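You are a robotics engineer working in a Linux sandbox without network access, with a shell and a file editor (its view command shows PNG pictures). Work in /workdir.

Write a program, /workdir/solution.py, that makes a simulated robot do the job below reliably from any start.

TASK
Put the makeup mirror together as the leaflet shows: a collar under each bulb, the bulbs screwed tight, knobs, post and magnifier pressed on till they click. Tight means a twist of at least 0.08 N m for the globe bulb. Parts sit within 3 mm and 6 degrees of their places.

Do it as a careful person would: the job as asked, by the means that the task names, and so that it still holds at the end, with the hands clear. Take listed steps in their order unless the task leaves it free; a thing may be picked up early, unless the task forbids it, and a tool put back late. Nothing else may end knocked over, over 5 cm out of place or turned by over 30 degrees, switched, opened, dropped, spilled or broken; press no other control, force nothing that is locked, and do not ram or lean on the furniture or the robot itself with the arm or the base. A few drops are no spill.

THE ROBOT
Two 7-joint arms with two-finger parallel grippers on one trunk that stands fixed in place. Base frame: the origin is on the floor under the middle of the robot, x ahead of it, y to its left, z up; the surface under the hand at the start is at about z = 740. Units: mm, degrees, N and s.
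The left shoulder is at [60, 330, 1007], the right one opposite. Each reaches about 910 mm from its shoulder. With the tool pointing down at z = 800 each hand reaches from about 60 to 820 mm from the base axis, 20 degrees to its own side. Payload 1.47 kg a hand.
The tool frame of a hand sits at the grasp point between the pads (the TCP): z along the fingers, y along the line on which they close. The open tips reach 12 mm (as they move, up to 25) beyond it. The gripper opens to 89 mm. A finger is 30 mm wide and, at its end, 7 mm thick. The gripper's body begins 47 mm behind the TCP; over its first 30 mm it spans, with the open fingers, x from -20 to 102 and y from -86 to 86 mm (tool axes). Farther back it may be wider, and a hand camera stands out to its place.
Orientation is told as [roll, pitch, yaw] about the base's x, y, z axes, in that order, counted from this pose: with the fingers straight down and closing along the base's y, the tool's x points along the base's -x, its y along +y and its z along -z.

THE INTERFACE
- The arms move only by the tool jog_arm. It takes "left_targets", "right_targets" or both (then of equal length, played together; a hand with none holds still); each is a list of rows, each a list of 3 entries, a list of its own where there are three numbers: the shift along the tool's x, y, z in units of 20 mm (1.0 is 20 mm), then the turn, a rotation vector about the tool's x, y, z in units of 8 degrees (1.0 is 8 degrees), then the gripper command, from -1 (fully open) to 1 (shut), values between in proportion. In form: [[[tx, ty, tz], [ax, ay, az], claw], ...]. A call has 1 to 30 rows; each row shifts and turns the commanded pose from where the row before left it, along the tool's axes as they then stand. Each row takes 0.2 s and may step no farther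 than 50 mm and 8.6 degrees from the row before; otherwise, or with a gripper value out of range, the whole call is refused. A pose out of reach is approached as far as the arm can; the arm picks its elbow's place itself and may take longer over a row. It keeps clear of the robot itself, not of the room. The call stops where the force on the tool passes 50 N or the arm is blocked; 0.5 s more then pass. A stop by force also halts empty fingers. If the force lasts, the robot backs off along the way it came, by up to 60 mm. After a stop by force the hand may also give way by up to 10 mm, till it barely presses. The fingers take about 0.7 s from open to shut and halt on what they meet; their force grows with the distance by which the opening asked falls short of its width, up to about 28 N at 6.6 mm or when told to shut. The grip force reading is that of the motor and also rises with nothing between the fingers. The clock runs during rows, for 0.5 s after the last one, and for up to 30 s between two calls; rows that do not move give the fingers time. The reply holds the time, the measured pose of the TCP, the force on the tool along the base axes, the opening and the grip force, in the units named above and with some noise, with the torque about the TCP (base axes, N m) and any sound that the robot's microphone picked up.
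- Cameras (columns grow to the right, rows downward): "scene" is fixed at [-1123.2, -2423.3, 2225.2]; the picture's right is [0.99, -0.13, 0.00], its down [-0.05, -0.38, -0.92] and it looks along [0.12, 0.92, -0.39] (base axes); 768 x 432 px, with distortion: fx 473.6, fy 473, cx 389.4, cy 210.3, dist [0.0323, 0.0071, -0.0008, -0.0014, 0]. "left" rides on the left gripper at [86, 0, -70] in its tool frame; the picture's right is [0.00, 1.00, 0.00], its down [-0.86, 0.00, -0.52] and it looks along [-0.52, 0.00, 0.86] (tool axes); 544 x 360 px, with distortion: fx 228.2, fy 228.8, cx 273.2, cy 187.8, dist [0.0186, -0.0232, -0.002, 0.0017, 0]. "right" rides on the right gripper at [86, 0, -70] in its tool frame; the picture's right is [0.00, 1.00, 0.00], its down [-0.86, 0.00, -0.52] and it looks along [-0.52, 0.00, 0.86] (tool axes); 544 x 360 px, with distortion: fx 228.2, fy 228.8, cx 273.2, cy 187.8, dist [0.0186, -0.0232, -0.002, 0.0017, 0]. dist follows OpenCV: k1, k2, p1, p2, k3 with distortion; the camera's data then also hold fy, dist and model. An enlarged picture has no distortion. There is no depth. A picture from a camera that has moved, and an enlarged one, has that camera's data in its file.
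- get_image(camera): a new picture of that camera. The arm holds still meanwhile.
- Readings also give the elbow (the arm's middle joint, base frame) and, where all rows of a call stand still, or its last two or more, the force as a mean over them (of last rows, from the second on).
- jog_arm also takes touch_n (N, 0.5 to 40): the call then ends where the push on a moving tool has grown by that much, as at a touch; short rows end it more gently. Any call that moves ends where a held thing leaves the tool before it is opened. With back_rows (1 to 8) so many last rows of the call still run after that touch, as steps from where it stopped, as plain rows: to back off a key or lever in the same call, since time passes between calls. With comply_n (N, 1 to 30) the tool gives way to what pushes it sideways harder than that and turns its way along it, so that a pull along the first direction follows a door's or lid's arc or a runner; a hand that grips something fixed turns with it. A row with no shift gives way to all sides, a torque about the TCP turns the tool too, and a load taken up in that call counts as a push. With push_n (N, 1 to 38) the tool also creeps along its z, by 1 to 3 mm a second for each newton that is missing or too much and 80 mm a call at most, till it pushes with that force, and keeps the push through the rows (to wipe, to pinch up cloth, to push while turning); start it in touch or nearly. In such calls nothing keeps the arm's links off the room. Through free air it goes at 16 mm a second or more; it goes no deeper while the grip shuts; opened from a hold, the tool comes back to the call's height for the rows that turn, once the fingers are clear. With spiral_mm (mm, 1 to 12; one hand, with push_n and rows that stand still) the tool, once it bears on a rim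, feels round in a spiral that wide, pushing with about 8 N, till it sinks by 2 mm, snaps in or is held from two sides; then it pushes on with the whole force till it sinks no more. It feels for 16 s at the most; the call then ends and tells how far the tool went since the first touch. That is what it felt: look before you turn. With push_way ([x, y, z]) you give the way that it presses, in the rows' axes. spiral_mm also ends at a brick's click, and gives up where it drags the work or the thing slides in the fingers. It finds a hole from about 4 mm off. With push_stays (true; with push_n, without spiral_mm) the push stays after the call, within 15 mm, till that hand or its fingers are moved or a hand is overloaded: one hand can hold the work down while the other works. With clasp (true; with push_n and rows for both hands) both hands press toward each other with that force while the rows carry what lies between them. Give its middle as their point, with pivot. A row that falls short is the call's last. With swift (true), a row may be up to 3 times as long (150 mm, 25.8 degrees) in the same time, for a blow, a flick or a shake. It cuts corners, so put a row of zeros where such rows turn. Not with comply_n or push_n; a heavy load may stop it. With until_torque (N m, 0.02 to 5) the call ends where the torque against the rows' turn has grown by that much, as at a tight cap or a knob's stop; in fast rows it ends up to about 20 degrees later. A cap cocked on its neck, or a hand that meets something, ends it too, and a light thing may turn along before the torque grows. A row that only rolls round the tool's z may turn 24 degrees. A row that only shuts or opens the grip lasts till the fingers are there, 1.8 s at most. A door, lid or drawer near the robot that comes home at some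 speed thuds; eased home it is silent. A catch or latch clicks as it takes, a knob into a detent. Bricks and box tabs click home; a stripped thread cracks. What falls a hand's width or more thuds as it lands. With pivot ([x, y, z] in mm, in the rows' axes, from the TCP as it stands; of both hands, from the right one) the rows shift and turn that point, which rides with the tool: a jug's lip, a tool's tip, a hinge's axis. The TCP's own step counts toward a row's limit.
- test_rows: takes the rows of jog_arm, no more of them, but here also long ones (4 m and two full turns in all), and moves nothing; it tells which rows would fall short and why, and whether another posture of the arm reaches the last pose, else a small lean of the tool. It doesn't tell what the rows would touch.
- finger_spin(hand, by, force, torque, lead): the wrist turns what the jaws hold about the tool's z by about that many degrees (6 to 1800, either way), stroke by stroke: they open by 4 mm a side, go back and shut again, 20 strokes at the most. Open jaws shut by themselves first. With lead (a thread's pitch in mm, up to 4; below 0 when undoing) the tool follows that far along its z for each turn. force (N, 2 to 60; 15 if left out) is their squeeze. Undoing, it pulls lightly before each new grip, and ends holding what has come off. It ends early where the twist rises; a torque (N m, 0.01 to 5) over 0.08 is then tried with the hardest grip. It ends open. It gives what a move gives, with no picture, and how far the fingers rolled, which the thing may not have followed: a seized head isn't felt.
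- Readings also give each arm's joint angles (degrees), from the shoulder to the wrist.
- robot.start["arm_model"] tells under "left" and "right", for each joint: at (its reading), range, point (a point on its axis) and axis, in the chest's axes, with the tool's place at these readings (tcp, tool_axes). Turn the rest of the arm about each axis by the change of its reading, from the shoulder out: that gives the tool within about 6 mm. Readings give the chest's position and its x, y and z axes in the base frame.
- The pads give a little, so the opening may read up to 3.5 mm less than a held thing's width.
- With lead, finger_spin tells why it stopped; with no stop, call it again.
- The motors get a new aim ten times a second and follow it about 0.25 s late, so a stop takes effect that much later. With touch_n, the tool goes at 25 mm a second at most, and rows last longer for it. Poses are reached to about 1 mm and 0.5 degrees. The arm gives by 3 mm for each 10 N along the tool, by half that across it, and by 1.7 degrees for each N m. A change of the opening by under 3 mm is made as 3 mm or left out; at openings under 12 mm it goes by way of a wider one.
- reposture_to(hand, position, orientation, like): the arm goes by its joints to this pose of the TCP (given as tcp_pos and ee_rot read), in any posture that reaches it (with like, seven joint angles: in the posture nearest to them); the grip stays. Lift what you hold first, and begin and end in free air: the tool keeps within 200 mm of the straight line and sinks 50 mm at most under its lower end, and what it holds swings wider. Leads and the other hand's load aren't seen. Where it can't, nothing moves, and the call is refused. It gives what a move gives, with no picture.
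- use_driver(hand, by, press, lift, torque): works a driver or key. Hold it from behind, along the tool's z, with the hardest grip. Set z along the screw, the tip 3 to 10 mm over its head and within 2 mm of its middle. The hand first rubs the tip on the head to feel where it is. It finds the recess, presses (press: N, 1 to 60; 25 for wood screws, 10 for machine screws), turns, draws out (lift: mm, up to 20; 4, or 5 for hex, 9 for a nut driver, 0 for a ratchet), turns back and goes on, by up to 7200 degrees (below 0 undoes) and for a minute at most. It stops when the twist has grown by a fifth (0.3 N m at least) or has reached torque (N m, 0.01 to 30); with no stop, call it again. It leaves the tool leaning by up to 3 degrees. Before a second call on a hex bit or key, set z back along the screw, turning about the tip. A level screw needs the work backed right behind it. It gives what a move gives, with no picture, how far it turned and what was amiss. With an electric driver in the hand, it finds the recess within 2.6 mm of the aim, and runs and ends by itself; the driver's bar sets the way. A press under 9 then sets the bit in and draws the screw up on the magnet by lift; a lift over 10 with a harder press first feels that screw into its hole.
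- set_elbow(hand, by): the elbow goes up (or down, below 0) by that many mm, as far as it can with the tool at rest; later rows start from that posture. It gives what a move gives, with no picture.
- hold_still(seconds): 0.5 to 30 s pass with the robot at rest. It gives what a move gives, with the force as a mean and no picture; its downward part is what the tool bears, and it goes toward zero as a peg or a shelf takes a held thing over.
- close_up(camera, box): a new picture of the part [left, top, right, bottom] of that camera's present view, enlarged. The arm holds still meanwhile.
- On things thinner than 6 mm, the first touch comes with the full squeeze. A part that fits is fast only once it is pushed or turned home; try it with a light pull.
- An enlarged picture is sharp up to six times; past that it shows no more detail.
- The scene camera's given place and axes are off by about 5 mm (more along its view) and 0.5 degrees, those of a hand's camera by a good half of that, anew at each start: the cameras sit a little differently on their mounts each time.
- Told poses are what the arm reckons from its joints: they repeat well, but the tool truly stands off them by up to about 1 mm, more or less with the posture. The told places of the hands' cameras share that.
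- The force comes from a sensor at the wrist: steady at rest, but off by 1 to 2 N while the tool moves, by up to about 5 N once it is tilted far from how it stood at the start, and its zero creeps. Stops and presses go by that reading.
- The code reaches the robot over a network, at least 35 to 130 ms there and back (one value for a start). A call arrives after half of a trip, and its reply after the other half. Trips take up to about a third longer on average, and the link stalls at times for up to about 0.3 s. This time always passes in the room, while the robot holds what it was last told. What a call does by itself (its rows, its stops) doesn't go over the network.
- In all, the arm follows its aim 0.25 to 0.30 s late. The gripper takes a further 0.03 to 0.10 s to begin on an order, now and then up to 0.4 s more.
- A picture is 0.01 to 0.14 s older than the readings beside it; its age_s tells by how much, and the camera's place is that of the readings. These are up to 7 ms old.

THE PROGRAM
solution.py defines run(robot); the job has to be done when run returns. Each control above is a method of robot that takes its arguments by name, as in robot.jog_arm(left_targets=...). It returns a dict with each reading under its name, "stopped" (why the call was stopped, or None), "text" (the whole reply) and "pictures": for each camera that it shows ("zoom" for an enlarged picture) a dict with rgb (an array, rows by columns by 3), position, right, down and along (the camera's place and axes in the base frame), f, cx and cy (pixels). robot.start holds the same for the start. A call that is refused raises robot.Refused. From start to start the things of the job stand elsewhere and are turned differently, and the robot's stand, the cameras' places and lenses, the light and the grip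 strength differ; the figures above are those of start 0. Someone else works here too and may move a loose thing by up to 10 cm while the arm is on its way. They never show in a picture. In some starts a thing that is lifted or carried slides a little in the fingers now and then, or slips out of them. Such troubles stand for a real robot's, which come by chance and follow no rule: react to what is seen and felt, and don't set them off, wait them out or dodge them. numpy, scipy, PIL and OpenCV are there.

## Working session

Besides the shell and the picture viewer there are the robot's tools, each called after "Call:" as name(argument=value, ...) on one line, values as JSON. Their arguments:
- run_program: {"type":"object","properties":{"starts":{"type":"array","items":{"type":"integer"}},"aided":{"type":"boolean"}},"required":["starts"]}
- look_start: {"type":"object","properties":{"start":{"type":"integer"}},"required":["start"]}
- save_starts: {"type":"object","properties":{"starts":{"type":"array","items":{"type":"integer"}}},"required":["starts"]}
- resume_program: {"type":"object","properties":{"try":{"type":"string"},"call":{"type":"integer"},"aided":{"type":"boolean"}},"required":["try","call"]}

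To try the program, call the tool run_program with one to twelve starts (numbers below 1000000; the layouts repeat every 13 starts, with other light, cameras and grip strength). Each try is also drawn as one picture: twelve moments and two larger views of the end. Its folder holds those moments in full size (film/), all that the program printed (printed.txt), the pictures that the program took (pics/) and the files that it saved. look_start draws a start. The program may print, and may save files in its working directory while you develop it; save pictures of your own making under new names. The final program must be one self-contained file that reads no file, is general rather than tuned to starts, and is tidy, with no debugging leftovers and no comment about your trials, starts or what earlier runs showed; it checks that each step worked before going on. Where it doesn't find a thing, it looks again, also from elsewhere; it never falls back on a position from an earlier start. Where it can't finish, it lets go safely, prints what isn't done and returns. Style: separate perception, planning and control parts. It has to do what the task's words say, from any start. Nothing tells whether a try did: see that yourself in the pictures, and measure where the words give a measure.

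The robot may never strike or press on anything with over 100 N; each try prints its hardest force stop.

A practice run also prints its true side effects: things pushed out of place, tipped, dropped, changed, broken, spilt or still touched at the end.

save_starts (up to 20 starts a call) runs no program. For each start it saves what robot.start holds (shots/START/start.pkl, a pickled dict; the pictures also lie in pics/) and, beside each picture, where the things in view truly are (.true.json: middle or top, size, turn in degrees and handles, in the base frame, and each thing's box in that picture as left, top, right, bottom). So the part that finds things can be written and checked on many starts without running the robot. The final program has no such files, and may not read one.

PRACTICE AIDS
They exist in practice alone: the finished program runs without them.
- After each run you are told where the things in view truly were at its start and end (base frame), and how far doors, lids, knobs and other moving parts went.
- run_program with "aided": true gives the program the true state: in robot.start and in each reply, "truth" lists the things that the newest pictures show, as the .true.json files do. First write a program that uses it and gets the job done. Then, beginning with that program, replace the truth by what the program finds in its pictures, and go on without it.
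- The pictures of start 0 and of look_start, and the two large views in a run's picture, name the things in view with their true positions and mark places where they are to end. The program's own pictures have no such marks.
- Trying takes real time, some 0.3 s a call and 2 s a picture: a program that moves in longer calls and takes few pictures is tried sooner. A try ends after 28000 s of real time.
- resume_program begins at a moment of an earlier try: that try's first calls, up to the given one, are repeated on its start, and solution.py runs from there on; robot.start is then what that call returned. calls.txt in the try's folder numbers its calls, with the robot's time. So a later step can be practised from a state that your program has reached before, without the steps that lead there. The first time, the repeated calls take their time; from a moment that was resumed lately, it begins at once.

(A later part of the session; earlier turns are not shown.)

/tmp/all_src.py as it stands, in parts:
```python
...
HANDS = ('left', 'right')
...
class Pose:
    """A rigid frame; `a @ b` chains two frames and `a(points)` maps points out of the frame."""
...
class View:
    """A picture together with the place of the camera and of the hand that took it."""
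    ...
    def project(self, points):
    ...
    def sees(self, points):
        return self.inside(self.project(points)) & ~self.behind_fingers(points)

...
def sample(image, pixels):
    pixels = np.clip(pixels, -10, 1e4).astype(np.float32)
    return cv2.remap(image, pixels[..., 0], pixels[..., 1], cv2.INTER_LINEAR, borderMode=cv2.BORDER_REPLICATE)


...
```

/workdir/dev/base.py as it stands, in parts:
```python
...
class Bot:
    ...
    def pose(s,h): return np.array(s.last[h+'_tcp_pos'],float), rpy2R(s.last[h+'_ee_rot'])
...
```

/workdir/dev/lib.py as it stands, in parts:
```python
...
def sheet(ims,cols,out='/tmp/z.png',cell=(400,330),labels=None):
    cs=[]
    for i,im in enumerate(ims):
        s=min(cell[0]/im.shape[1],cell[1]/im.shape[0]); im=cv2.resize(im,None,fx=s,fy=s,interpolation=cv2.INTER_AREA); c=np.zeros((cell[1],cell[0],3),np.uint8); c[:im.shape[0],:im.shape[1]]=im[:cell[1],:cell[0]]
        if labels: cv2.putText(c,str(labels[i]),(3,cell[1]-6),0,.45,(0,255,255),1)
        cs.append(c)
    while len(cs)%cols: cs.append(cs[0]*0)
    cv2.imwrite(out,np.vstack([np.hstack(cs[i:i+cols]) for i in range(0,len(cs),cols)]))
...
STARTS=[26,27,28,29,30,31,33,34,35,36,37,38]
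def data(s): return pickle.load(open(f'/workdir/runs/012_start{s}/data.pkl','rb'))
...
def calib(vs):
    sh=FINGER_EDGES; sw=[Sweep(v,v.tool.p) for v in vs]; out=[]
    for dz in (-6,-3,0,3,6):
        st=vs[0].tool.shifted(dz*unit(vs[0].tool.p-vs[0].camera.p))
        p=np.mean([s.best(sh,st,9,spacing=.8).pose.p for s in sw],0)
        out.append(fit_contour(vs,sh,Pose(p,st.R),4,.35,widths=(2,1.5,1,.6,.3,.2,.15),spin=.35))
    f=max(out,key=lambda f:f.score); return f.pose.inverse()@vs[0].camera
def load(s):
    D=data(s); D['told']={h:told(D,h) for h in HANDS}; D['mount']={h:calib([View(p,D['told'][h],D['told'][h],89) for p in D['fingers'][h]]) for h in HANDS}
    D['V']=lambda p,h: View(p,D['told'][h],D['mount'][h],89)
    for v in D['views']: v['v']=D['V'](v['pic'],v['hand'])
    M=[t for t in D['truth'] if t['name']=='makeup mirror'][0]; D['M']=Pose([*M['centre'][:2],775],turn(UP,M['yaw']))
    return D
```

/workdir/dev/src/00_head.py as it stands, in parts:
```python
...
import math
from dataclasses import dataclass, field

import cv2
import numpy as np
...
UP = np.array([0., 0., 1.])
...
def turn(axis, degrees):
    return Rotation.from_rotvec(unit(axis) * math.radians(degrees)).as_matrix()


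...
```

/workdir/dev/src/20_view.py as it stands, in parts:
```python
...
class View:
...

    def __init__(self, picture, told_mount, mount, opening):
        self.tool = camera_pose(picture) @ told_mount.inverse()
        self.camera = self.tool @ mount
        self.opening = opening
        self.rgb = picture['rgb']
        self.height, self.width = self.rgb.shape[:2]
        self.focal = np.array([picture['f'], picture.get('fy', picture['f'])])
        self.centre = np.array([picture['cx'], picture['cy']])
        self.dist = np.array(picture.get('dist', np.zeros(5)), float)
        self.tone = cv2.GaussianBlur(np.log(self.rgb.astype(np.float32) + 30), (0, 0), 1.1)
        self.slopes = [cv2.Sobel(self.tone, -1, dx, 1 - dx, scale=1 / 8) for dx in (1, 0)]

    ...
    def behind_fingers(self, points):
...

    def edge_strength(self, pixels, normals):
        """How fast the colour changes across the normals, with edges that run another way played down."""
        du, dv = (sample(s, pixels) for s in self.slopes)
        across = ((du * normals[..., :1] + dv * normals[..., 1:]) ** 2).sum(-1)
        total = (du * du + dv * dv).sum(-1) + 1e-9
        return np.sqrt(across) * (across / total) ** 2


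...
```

```bash
cd /workdir; python3 - <<'E'
exec(open('/workdir/dev/lib.py').read())
D=data(35)
ims=[v['pic']['rgb'][::-1,::-1,::-1] for v in D['views']]
sheet(ims,3,cell=(544,360),labels=[v['hand']+str(np.round(v['pic']['position'])) for v in D['views']])
E
```

```text
(no output)
```

View /tmp/z.png

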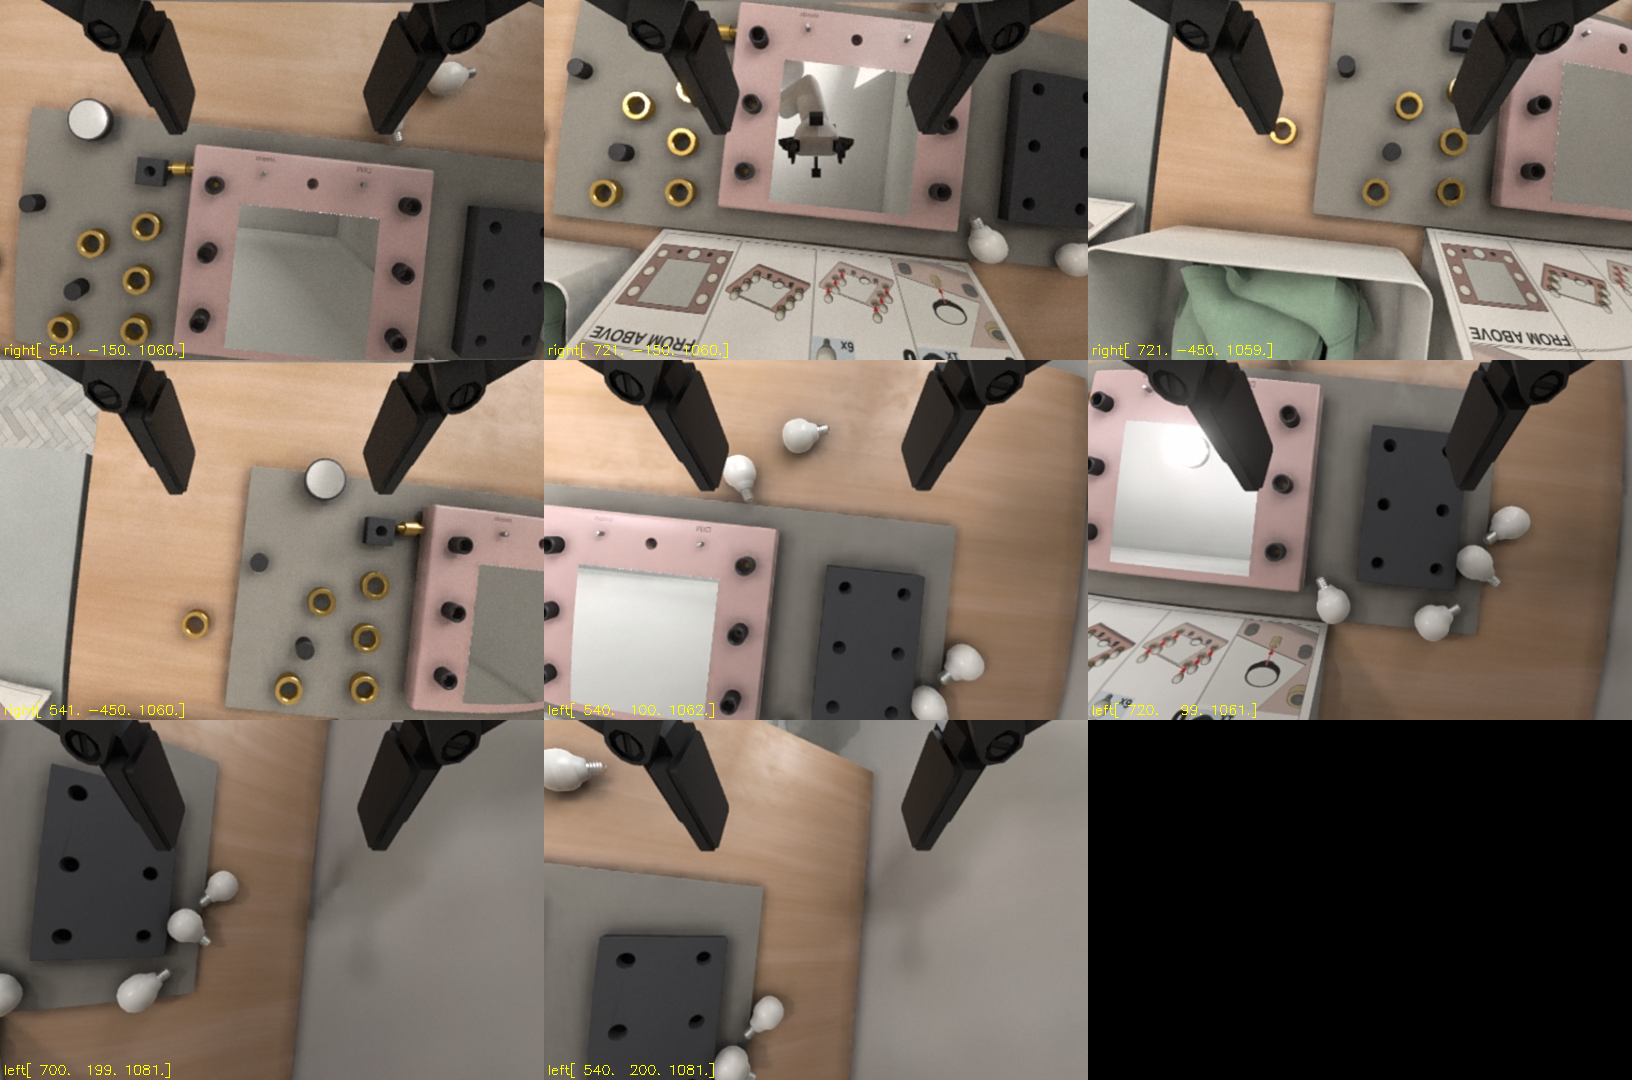

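```bash
cd /workdir; cat > /tmp/cache.py <<'E'
exec(open('/workdir/dev/lib.py').read())
out={}
for s in STARTS:
    D=load(s); out[s]={h:(D['mount'][h].p,D['mount'][h].R) for h in HANDS}
pickle.dump(out,open('/workdir/dev/mounts.pkl','wb'))
E
python3 /tmp/cache.py
python3 - <<'E'
import re
s=open('/workdir/dev/lib.py').read()
s=s.replace("D['mount']={h:calib([View(p,D['told'][h],D['told'][h],89) for p in D['fingers'][h]]) for h in HANDS}","D['mount']={h:Pose(*m) for h,m in pickle.load(open('/workdir/dev/mounts.pkl','rb'))[s].items()}")
open('/workdir/dev/lib.py','w').write(s)
exec(s)
def col(v,P):
    P=np.atleast_2d(P); ok=v.sees(P)
    if not ok.any(): return np.zeros((0,3))
    c=sample(np.log(cv2.GaussianBlur(v.rgb.astype(np.float32),(0,0),1)+8),v.project(P[ok])[None])[0]
    return np.c_[c[:,0]-c[:,1],c[:,1]-c[:,2],c[:,1]]
for s in STARTS:
    D=load(s); M=D['M']
    for h in HANDS:
        vs=[v['v'] for v in D['views'] if v['hand']==h]
        g=lambda P: np.vstack([col(v,P) for v in vs])
        sg=1 if h=='right' else -1
        pink=g(M([[x,y,0] for x in (-140,-100,100,140) for y in (-120,-40,40,120)]))
        mat=g(M([[sg*x,y,-26] for x in (180,220,260,300) for y in (-130,-110,130)]))
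        wood=g(M([[x,-250,-35] for x in range(-300,300,20)]+[[sg*500,y,-35] for y in range(-150,150,20)]))
        m=np.median(mat,0)
        f=lambda a: ' '.join('%.2f..%.2f'%tuple(np.percentile(a[:,i]-m[i],[10,90])) for i in range(3))
        print(s,h[0],'mat',m,'| pink',f(pink),'| wood',f(wood))
E
```

```text
26 l mat [0.01 0.05 4.76] | pink 0.10..0.15 -0.04..-0.01 0.13..0.38 | wood 0.12..0.19 0.09..0.18 -0.21..0.37
26 r mat [0.02 0.09 4.78] | pink 0.11..0.15 -0.04..-0.02 0.16..0.40 | wood 0.08..0.15 0.04..0.14 0.29..0.48
27 l mat [0.07 0.09 4.81] | pink 0.11..0.14 -0.05..-0.03 0.14..0.44 | wood -0.03..0.13 -0.09..0.07 -0.84..0.31
27 r mat [0.14 0.13 5.04] | pink -0.01..0.03 -0.12..-0.10 -0.21..0.15 | wood -0.14..-0.05 -0.09..-0.04 -0.65..0.08
28 l mat [0.04 0.1  4.6 ] | pink 0.09..0.15 -0.06..-0.02 0.31..0.64 | wood 0.12..0.18 0.07..0.16 0.00..0.58
28 r mat [0.1  0.12 4.78] | pink 0.12..0.15 -0.04..-0.01 -0.07..0.37 | wood 0.12..0.17 0.09..0.14 0.03..0.42
29 l mat [0.   0.04 4.66] | pink 0.10..0.15 -0.05..-0.02 0.23..0.65 | wood 0.12..0.18 0.09..0.16 -0.13..0.34
29 r mat [0.01 0.06 4.85] | pink 0.12..0.15 -0.04..-0.02 -0.01..0.38 | wood 0.10..0.15 0.08..0.14 0.29..0.46
30 l mat [0.02 0.06 4.7 ] | pink 0.11..0.15 -0.04..-0.01 0.08..0.48 | wood 0.12..0.18 0.10..0.17 -0.29..0.54
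30 r mat [0.02 0.08 4.82] | pink 0.12..0.15 -0.04..-0.02 0.05..0.32 | wood 0.10..0.17 0.07..0.14 0.20..0.42
31 l mat [0.17 0.21 5.  ] | pink -0.03..0.01 -0.14..-0.13 -0.08..0.18 | wood -0.14..0.01 -0.10..0.04 -0.57..0.20
31 r mat [-0.03  0.05  4.84] | pink 0.11..0.14 -0.04..-0.03 0.11..0.34 | wood -0.01..0.14 -0.01..0.32 -0.35..0.26
33 l mat [0.15 0.22 5.21] | pink -0.03..0.01 -0.17..-0.16 -0.22..0.01 | wood -0.14..-0.05 -0.13..-0.09 -0.23..-0.04
33 r mat [0.03 0.09 4.87] | pink 0.12..0.14 -0.04..-0.03 0.15..0.27 | wood -0.01..0.15 -0.01..0.47 -0.17..0.36
34 l mat [0.02 0.07 4.81] | pink 0.10..0.15 -0.05..-0.02 0.14..0.58 | wood 0.13..0.18 0.09..0.17 -0.17..0.36
34 r mat [0.03 0.1  4.97] | pink 0.11..0.15 -0.05..-0.02 -0.09..0.26 | wood 0.10..0.16 0.07..0.14 0.00..0.31
35 l mat [0.04 0.06 4.83] | pink 0.11..0.15 -0.04..-0.02 0.16..0.46 | wood 0.12..0.18 0.08..0.16 -0.25..0.33
35 r mat [0.05 0.08 4.78] | pink 0.12..0.15 -0.04..-0.02 0.06..0.36 | wood 0.09..0.15 0.05..0.14 0.02..0.44
36 l mat [0.05 0.09 4.69] | pink 0.12..0.16 -0.03..-0.01 0.08..0.36 | wood 0.06..0.18 0.04..0.17 -0.28..0.43
36 r mat [0.   0.06 4.85] | pink 0.13..0.15 -0.03..-0.02 -0.11..0.18 | wood 0.12..0.18 0.09..0.15 0.04..0.22
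37 l mat [0.06 0.1  4.47] | pink 0.10..0.16 -0.05..-0.01 0.38..0.65 | wood 0.10..0.18 0.07..0.17 -0.01..0.62
37 r mat [0.05 0.1  4.95] | pink 0.10..0.15 -0.06..-0.02 -0.19..0.28 | wood 0.12..0.17 0.08..0.37 -0.20..0.35
38 l mat [0.05 0.09 4.72] | pink 0.09..0.14 -0.06..-0.04 0.18..0.48 | wood -0.04..0.14 -0.10..0.10 -0.72..0.29
38 r mat [0.1  0.13 5.28] | pink -0.01..0.04 -0.13..-0.10 -0.31..-0.02 | wood -0.15..0.03 -0.17..0.02 -1.37..-0.21
```

```bash
cd /workdir; cat dev/base.py | head -70; ls runs; grep -n "push_n\|until_torque" runs/00[5-9]*/solution.py runs/01[01]*/solution.py | grep -v "def " | cut -c1-260 | awk -F: '{k=$3 $4 $5} !s[k]++' | head -30
```

```text
import numpy as np, math, cv2, pickle, os, sys
from scipy.spatial.transform import Rotation as Rot
R0=np.diag([-1.,1.,-1.])
def rpy2R(rpy): return Rot.from_euler('xyz',rpy,degrees=True).as_matrix()@R0
def R2rpy(R): return Rot.from_matrix(R@R0.T).as_euler('xyz',degrees=True)
class Bot:
    def __init__(s,robot):
        s.r=robot; s.last=robot.start; s.claw={'left':-1.,'right':-1.}; s.n=0
    def pose(s,h): return np.array(s.last[h+'_tcp_pos'],float), rpy2R(s.last[h+'_ee_rot'])
    def rows(s,h,p,R,claw=None,step=40,astep=8,start=None):
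        p0,Ra=start or s.pose(h)
        if claw is None: claw=s.claw[h]
        rv=Rot.from_matrix(Ra.T@R).as_rotvec()
        n=max(1,math.ceil(np.linalg.norm(p-p0)/step),math.ceil(np.degrees(np.linalg.norm(rv))/astep))
        out=[];Rc=Ra
        for i in range(n):
            d=Rc.T@(p-p0)/n
            out.append([(d/20).tolist(),(np.degrees(rv/n)/8).tolist(),claw])
            Rc=Rc@Rot.from_rotvec(rv/n).as_matrix()
        return out
    def jog(s,h,rows,**k):
        for i in range(0,len(rows),30):
            s.last=s.r.jog_arm(**{h+'_targets':rows[i:i+30]},**k)
            if s.last['stopped']: break
        s.claw[h]=rows[-1][2]
        return s.last
    def move(s,h,p,rpy,claw=None,step=40,astep=8,**k):
        R=rpy2R(rpy) if np.ndim(rpy)==1 else rpy
        return s.jog(h,s.rows(h,np.array(p,float),R,claw,step,astep),**k)
    def pic(s,h,box=None):
        r=s.r.get_image(camera=h) if box is None else s.r.close_up(camera=h,box=box)
        return r
def proj(pic,P):
    P=np.atleast_2d(np.array(P,float))-pic['position']
    x=P@pic['right'];y=P@pic['down'];z=P@pic['along']
    x=x/z;y=y/z
    if 'dist' in pic:
        k1,k2,p1,p2,k3=pic['dist'];r2=x*x+y*y;k=1+k1*r2+k2*r2*r2+k3*r2**3
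        x,y=x*k+2*p1*x*y+p2*(r2+2*x*x),y*k+p1*(r2+2*y*y)+2*p2*x*y
    return np.c_[pic['cx']+pic['f']*x,pic['cy']+pic.get('fy',pic['f'])*y]
def zoom_at(b,h,P,half_mm):
    p,R=b.pose(h)
    s=b.r.start['pictures'][h]
    pic=dict(s); pic['position']=p+R@[86,0,-70]; pic['right']=R@[0,1,0]; pic['down']=R@[-.856,0,-.517]; pic['along']=R@[-.517,0,.856]
    u,v=proj(pic,P)[0]; d=(np.array(P)-pic['position'])@pic['along']; hh=half_mm/d*pic['f']
    box=[max(0,u-hh*1.5),max(0,v-hh),min(544,u+hh*1.5),min(360,v+hh)]
    return b.r.close_up(camera=h,box=[int(x) for x in box])
def brief(r,h): return f"t={r['time']} p={r[h+'_tcp_pos']} r={r[h+'_ee_rot']} F={r[h+'_contact_force']} T={r[h+'_ft_torque']} w={r[h+'_gripper_width']} g={r[h+'_gripper_force']} q={r[h+'_joint angles']} | "+' | '.join(l for l in r['text'].split('\n') if not l.startswith(('time','left_','right_','chest')))
def savepic(tag,r,cam,b,h):
    pickle.dump(dict(pic=r['pictures'][cam],pose=b.pose(h),hand=h,last={k:v for k,v in b.last.items() if k!='pictures'}),open(f'{tag}.pkl','wb'))
def goto(b,h,p,rpy):
    R=rpy2R(rpy) if np.ndim(rpy)==1 else rpy
    q,c=Kin(b.r.start if 'arm_model' in b.r.start else pickle.load(open('/workdir/shots/0/start.pkl','rb')),h).best(p,R)
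    b.last=b.r.reposture_to(hand=h,position=[float(x) for x in p],orientation=R2rpy(R).tolist(),like=q.tolist())
    print('goto',p,np.round(q),brief(b.last,h))
002_start1
003_start0
004_start0
005_start0
006_start0
007_start13
007_start14
007_start15
007_start16
007_start17
007_start18
007_start19
007_start20
007_start21
007_start22
007_start23
007_start25
008_start3
009_start3
010_start3
011_start3
012_start26
012_start27
012_start28
012_start29
012_start30
012_start31
012_start33
012_start34
012_start35
012_start36
012_start37
012_start38
runs/006_start0/solution.py:152:    r=b.jog(h,[[[0,0,0],[0,0,0],1]]*3,push_n=8,spiral_mm=4); print(brief(r,h))
runs/009_start3/solution.py:146:    b.jog(h,[[[0,0,0],[0,0,0],b.claw[h]]]*n,push_n=f,**k); L('push',f,br(b.last,h))
runs/011_start3/solution.py:172:        arc(b,h,c,-70,.5,1,until_torque=0.12); L('stroke',i,br(b.last,h))
```

```bash
cd /workdir; sed -n 140,185p runs/011_start3/solution.py | cut -c1-220; sed -n 140,175p runs/009_start3/solution.py | cut -c1-220;  python3 - <<'E'
exec(open('/workdir/dev/lib.py').read())
D=load(35); im=D['views'][0]['pic']['rgb'][::-1,::-1]
for n,(u,v) in dict(pink=(400,240),pink2=(260,190),mat=(100,200),wood=(270,60),wood2=(480,130),tray=(510,260),gold=(137,266),knob=(33,203),bulb=(450,80)).items(): print(n,im[v-1:v+2,u-1:u+2].reshape(-1,3).mean(0))
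for s in STARTS:
    D=data(s); print(s,[(t['centre'],t['yaw'],t['tilt']) for t in D['truth'] if t['name']=='makeup mirror'],len(D['truth']))
E
```

```text
    r=b.pic(h)
    L('truth',[(t['name'].split()[-1],t['centre'],t['yaw'],t['tilt']) for t in r['truth'] if name is None or name in t['name'] or 'mirror' in t['name']])
def pick(b,h,xy,z,w,tip,rpy):
    go(b,h,[*xy,z+90],rpy); grip(b,h,claw(w+16)); fine(b,h,np.array([*xy,z+tip]),rpy); grip(b,h,1); b.move(h,[*xy,z+100],rpy)

def push(b,h,f,n=6,**k):
    b.jog(h,[[[0,0,0],[0,0,0],b.claw[h]]]*n,push_n=f,**k); L('push',f,br(b.last,h))


def Rz(a): return Rot.from_euler('z',a,degrees=True).as_matrix()
def arc(b,h,c,ang,drop,cl,step=8,**k):
    p,R=b.pose(h); n=math.ceil(abs(ang)/step); rows=[]
    for i in range(n):
        Q=Rz(ang/n); p2=c+Q@(p-c)-[0,0,drop/n]; R2=Q@R
        rows.append([(R.T@(p2-p)/20).tolist(),(np.degrees(Rot.from_matrix(R.T@R2).as_rotvec())/8).tolist(),cl]); p,R=p2,R2
    b.jog(h,rows,**k)
def run(robot):
    b=Bot(robot); h='left'
    b.last=robot.hold_still(seconds=0.5)
    go(b,'right',[300,-330,1000],[0,0,180])
    rpy=[0,0,180]
    R=rpy2R([0,20,180]); L(R[:,2])
    if R[0,2]<0: R=rpy2R([0,-20,180])
    g=np.array([622,257,794.]); off=-8*R[:,2]
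    go(b,h,g+off+[0,0,90],R); grip(b,h,claw(60)); fine(b,h,g+off,R); grip(b,h,1); b.move(h,g+off+[0,0,100],R)
    c=np.array([531.5,57.5,825.]); R=Rz(35)@R; off=-8*R[:,2]
    go(b,h,c+off+[0,0,50],R); fine(b,h,c+off+[0,0,12],R)
    b.jog(h,b.rows(h,c+off-[0,0,6],R,step=2),touch_n=3); L('down',br(b.last,h)); truth(b,h,'bulb')
    p0,R0_=b.pose(h); c=p0+8*R0_[:,2]
    tot=0
    for i in range(20):
        L('pre',br(b.last,h))
        arc(b,h,c,-70,.5,1,until_torque=0.12); L('stroke',i,br(b.last,h))
        if b.last['stopped']: break
        grip(b,h,claw(52)); c[2]-=.5; p0[2]-=.5
        arc(b,h,c,70,0,claw(52)); b.move(h,p0,R); grip(b,h,1)
        if i in (0,1,5): L([t for t in b.pic(h)['truth'] if 'globe' in t['name'] and t['centre'][2]>800])
    for i in range(14):
        L([(t['centre'],t['yaw']) for t in b.pic(h)['truth'] if 'globe' in t['name'] and t['centre'][2]>800])
        arc(b,h,c,-3,0,1); L('more',br(b.last,h))
    grip(b,h,claw(60)); truth(b,h,'bulb')
    r=b.pic(h)
    L('truth',[(t['name'].split()[-1],t['centre'],t['yaw'],t['tilt']) for t in r['truth'] if name is None or name in t['name'] or 'mirror' in t['name']])
def pick(b,h,xy,z,w,tip,rpy):
    go(b,h,[*xy,z+90],rpy); grip(b,h,claw(w+16)); fine(b,h,np.array([*xy,z+tip]),rpy); grip(b,h,1); b.move(h,[*xy,z+100],rpy)

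def push(b,h,f,n=6,**k):
    b.jog(h,[[[0,0,0],[0,0,0],b.claw[h]]]*n,push_n=f,**k); L('push',f,br(b.last,h))
def run(robot):
    b=Bot(robot); h='right'
    go(b,'left',[300,240,1000],[0,0,180])
    M=np.array([613.,-63]); loc=lambda x,y: M+[y,-x]
    rpy=[0,0,180]
    for xy,s,off in (((670,-355),(121,-82),(0,0)),((599,-324),(121,0),(1.5,0)),((664,-271),(121,82),(3,0)),((732,-271),(-121,-82),(0,2))):
        L('--- collar',off)
        pick(b,h,xy,749,36,26.5,rpy)
        t=loc(*s)+off
        go(b,h,[*t,850],rpy); fine(b,h,np.array([*t,789+26.5+4]),rpy)
        b.r.close_up(camera=h,box=[200,180,345,290])
        down(b,h,22,3); push(b,h,6)
        b.r.close_up(camera=h,box=[200,180,345,290])
        grip(b,h,claw(52)); b.move(h,[*t,860],rpy); truth(b,h,'collar')
    for xy,z,s,off in (((492,-447),749,(62,-102),0),((715,-502),740,(-62,-102),1.5)):
        L('--- knob',off)
        pick(b,h,xy,z,24,28,rpy)
        t=loc(*s)+[off,0]
        go(b,h,[*t,850],rpy); fine(b,h,np.array([*t,786+28+4]),rpy)
        down(b,h,22,3); 
        for f in (4,8,12,16,22,30): push(b,h,f)
        b.r.close_up(camera=h,box=[200,180,345,290])
        grip(b,h,claw(40)); b.move(h,[*t,860],rpy); truth(b,h,'knob')
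    L('--- post')
    pick(b,h,(524,-273),764,18,26,rpy)
    t=loc(0,-97)
    go(b,h,[*t,860],rpy); fine(b,h,np.array([*t,774+11+26+4]),rpy)
    down(b,h,22,3); 
    for f in (4,8,12,16,22,30): push(b,h,f)
pink [152.33 123.22 116.22]
pink2 [172.33 141.44 135.78]
mat [134.   128.22 116.33]
wood [189.67 160.89 134.11]
wood2 [129.56 105.    83.67]
tray [46.   44.78 45.67]
gold [99.67 79.56 42.56]
knob [59.11 57.11 57.33]
bulb [152.11 146.78 136.33]
26 [([681.0, -81.0, 769.0], -98.0, 0)] 16
27 [([537.0, 32.0, 768.0], 166.0, 1)] 16
28 [([658.0, 0.0, 769.0], -87.0, 0)] 16
29 [([613.0, -63.0, 769.0], -90.0, 0)] 16
30 [([668.0, -15.0, 769.0], -95.0, 0)] 17
31 [([584.0, -46.0, 768.0], -9.0, 1)] 16
33 [([566.0, 106.0, 768.0], -6.0, 1)] 16
34 [([646.0, -90.0, 769.0], -93.0, 0)] 16
35 [([648.0, -112.0, 769.0], -96.0, 0)] 16
36 [([671.0, 116.0, 769.0], -84.0, 0)] 16
37 [([563.0, 51.0, 769.0], -103.0, 0)] 18
38 [([564.0, -179.0, 768.0], 171.0, 1)] 17
```

```bash
cd /workdir; cat > dev/src/22_survey.py <<'E'
class Grid:
    """Square cells over the robot's surroundings; rows run along x, columns along y."""
    LOW, HIGH = np.array([-250., -950.]), np.array([1050., 950.])

    def __init__(self, cell):
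        self.cell = cell
        self.shape = tuple(np.round((self.HIGH - self.LOW) / cell).astype(int))
        self.xy = np.stack(np.indices(self.shape), -1).astype(np.float32) * cell + self.LOW.astype(np.float32)

    def at(self, z):
        return np.dstack([self.xy, np.broadcast_to(z, self.shape)])

    def index(self, points):
        cells = np.clip(np.round((points[..., :2] - self.LOW) / self.cell), 0, np.array(self.shape) - 1).astype(int)
        return cells[..., 0], cells[..., 1]

    def disc(self, radius):
        reach = int(radius / self.cell)
        return (np.hypot(*np.ogrid[-reach:reach + 1, -reach:reach + 1]) <= radius / self.cell + 0.2).astype(np.uint8)

    def opened(self, mask, radius):
        return cv2.morphologyEx(mask.astype(np.uint8), cv2.MORPH_OPEN, self.disc(radius)) > 0

    def rectangle(self, mask, z):
        """The smallest rectangle round the largest patch of a mask: its pose (x along the long side) and size."""
        labels, count = ndimage.label(mask)
        if not count:
            return None, (0, 0)
        centre, size, heading = cv2.minAreaRect(self.xy[labels == np.bincount(labels[mask]).argmax()])
        return Pose([*centre, z], turn(UP, heading + 90 * (size[1] > size[0]))), np.sort(size)[::-1] + self.cell


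def within(pose, size, points, margin=0.):
    """Which points lie over a rectangle."""
    local = (points[..., :2] - pose.p[:2]) @ pose.R[:2, :2]
    return (np.abs(local) <= np.array(size) / 2 + margin).all(-1)


class Survey:
    """Wide views of the table, sorted by colour."""

    def __init__(self, views):
        self.grid = Grid(2.5)
        self.views = views
        self.colours = {}
        for hand in HANDS:
            own = [v for v in views if v.hand == hand]
            if own:
                self.colours.update(zip(own, self.sort_colours(np.array([v.rgb for v in own], np.float32))))

    @staticmethod
    def sort_colours(pictures):
        """Masks of wood, pink, gold and dark for the pictures of one camera, measured against its own grey."""
        r, g, b = np.moveaxis(np.log(ndimage.gaussian_filter(pictures, (0, 1, 1, 0)) + 8), -1, 0)
        red, yellow = r - g, g - b
        lit = (g > 4.2) & (r < 5.5)
        grey = np.array([0.03, 0.06])
        for _ in range(6):
            neutral = lit & (np.hypot(red - grey[0], yellow - grey[1]) < 0.07)
            grey = np.array([red[neutral].mean(), yellow[neutral].mean()]) if neutral.any() else grey
        red, yellow = red - grey[0], yellow - grey[1]
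        dark = g < np.median(g[lit], axis=None) - 0.72
        masks = dict(wood=(red > 0.05) & (yellow > 0.3 * red) & (yellow < 0.3) & ~dark,
                     pink=(red > 0.06) & (yellow < 0.15 * red) & ~dark,
                     gold=(yellow > 0.3) & (red > -0.02), dark=dark & (yellow < 0.2))
        return [{name: mask[i].astype(np.float32) for name, mask in masks.items()} for i in range(len(pictures))]

    def share(self, colour, z):
        """For each cell at height z: the share of the views on it that show this colour, and their number."""
        points = self.grid.at(z)
        total, count = np.zeros((2, *self.grid.shape))
        for view in self.views:
            pixels = view.project(points)
            seen = view.open_at(pixels)
            total += seen * sample(self.colours[view][colour], pixels)
            count += seen
        return total / np.maximum(count, 1), count
E
python3 - <<'E'
s=open('/workdir/dev/src/20_view.py').read()
s=s.replace('''    def __init__(self, picture, told_mount, mount, opening):
        self.tool''','''    def __init__(self, picture, told_mount, mount, opening, hand=None):
        self.hand = hand
        self.tool''')
s=s.replace('''    def edge_strength(self''','''    @cached_property
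    def unmasked(self):
        """The pixels that look past the fingers."""
        flat = (np.stack(np.indices((self.width, self.height)), -1).swapaxes(0, 1) - self.centre) / self.focal
        hidden = self.behind_fingers(self.camera(np.dstack([flat, np.ones(flat.shape[:2])]) * 300))
        free = ~ndimage.binary_dilation(hidden, iterations=4)
        free[[0, -1]], free[:, [0, -1]] = False, False
        return free.astype(np.float32)

    def open_at(self, pixels):
        return sample(self.unmasked, pixels) > 0.99

    def edge_strength(self''')
open('/workdir/dev/src/20_view.py','w').write(s)
s=open('/workdir/dev/src/00_head.py').read()
s=s.replace("from dataclasses import dataclass, field\n","from dataclasses import dataclass, field\nfrom functools import cached_property\n")
open('/workdir/dev/src/00_head.py','w').write(s)
s=open('/workdir/dev/lib.py').read()
s=s.replace("View(p,D['told'][h],D['mount'][h],89)\n","View(p,D['told'][h],D['mount'][h],89,h)\n")
open('/workdir/dev/lib.py','w').write(s)
exec(s)
import time
ims=[]
for s in STARTS:
    D=load(s); t=time.time(); S=Survey([v['v'] for v in D['views']])
    w,c=S.share('wood',745); p,_=S.share('pink',775); g,_=S.share('gold',760); d,_=S.share('dark',765)
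    im=np.where(c[...,None]>0,np.array([110,110,110.]),np.array([90,40,0.]))
    for m,col in ((w,(60,130,170)),(p,(200,150,255)),(d,(0,0,0)),(g,(0,255,255))): im=im*(1-m[...,None])+m[...,None]*np.array(col)
    ims.append(im[160:][::-1,::-1].astype(np.uint8)); print(round(time.time()-t,1),end=' ')
sheet(ims,3,cell=(620,294),labels=STARTS)
E
```

```text
2.5 2.4 2.4 2.4 2.4 2.6 2.5 2.6 2.4 2.4 2.5 2.3 
```

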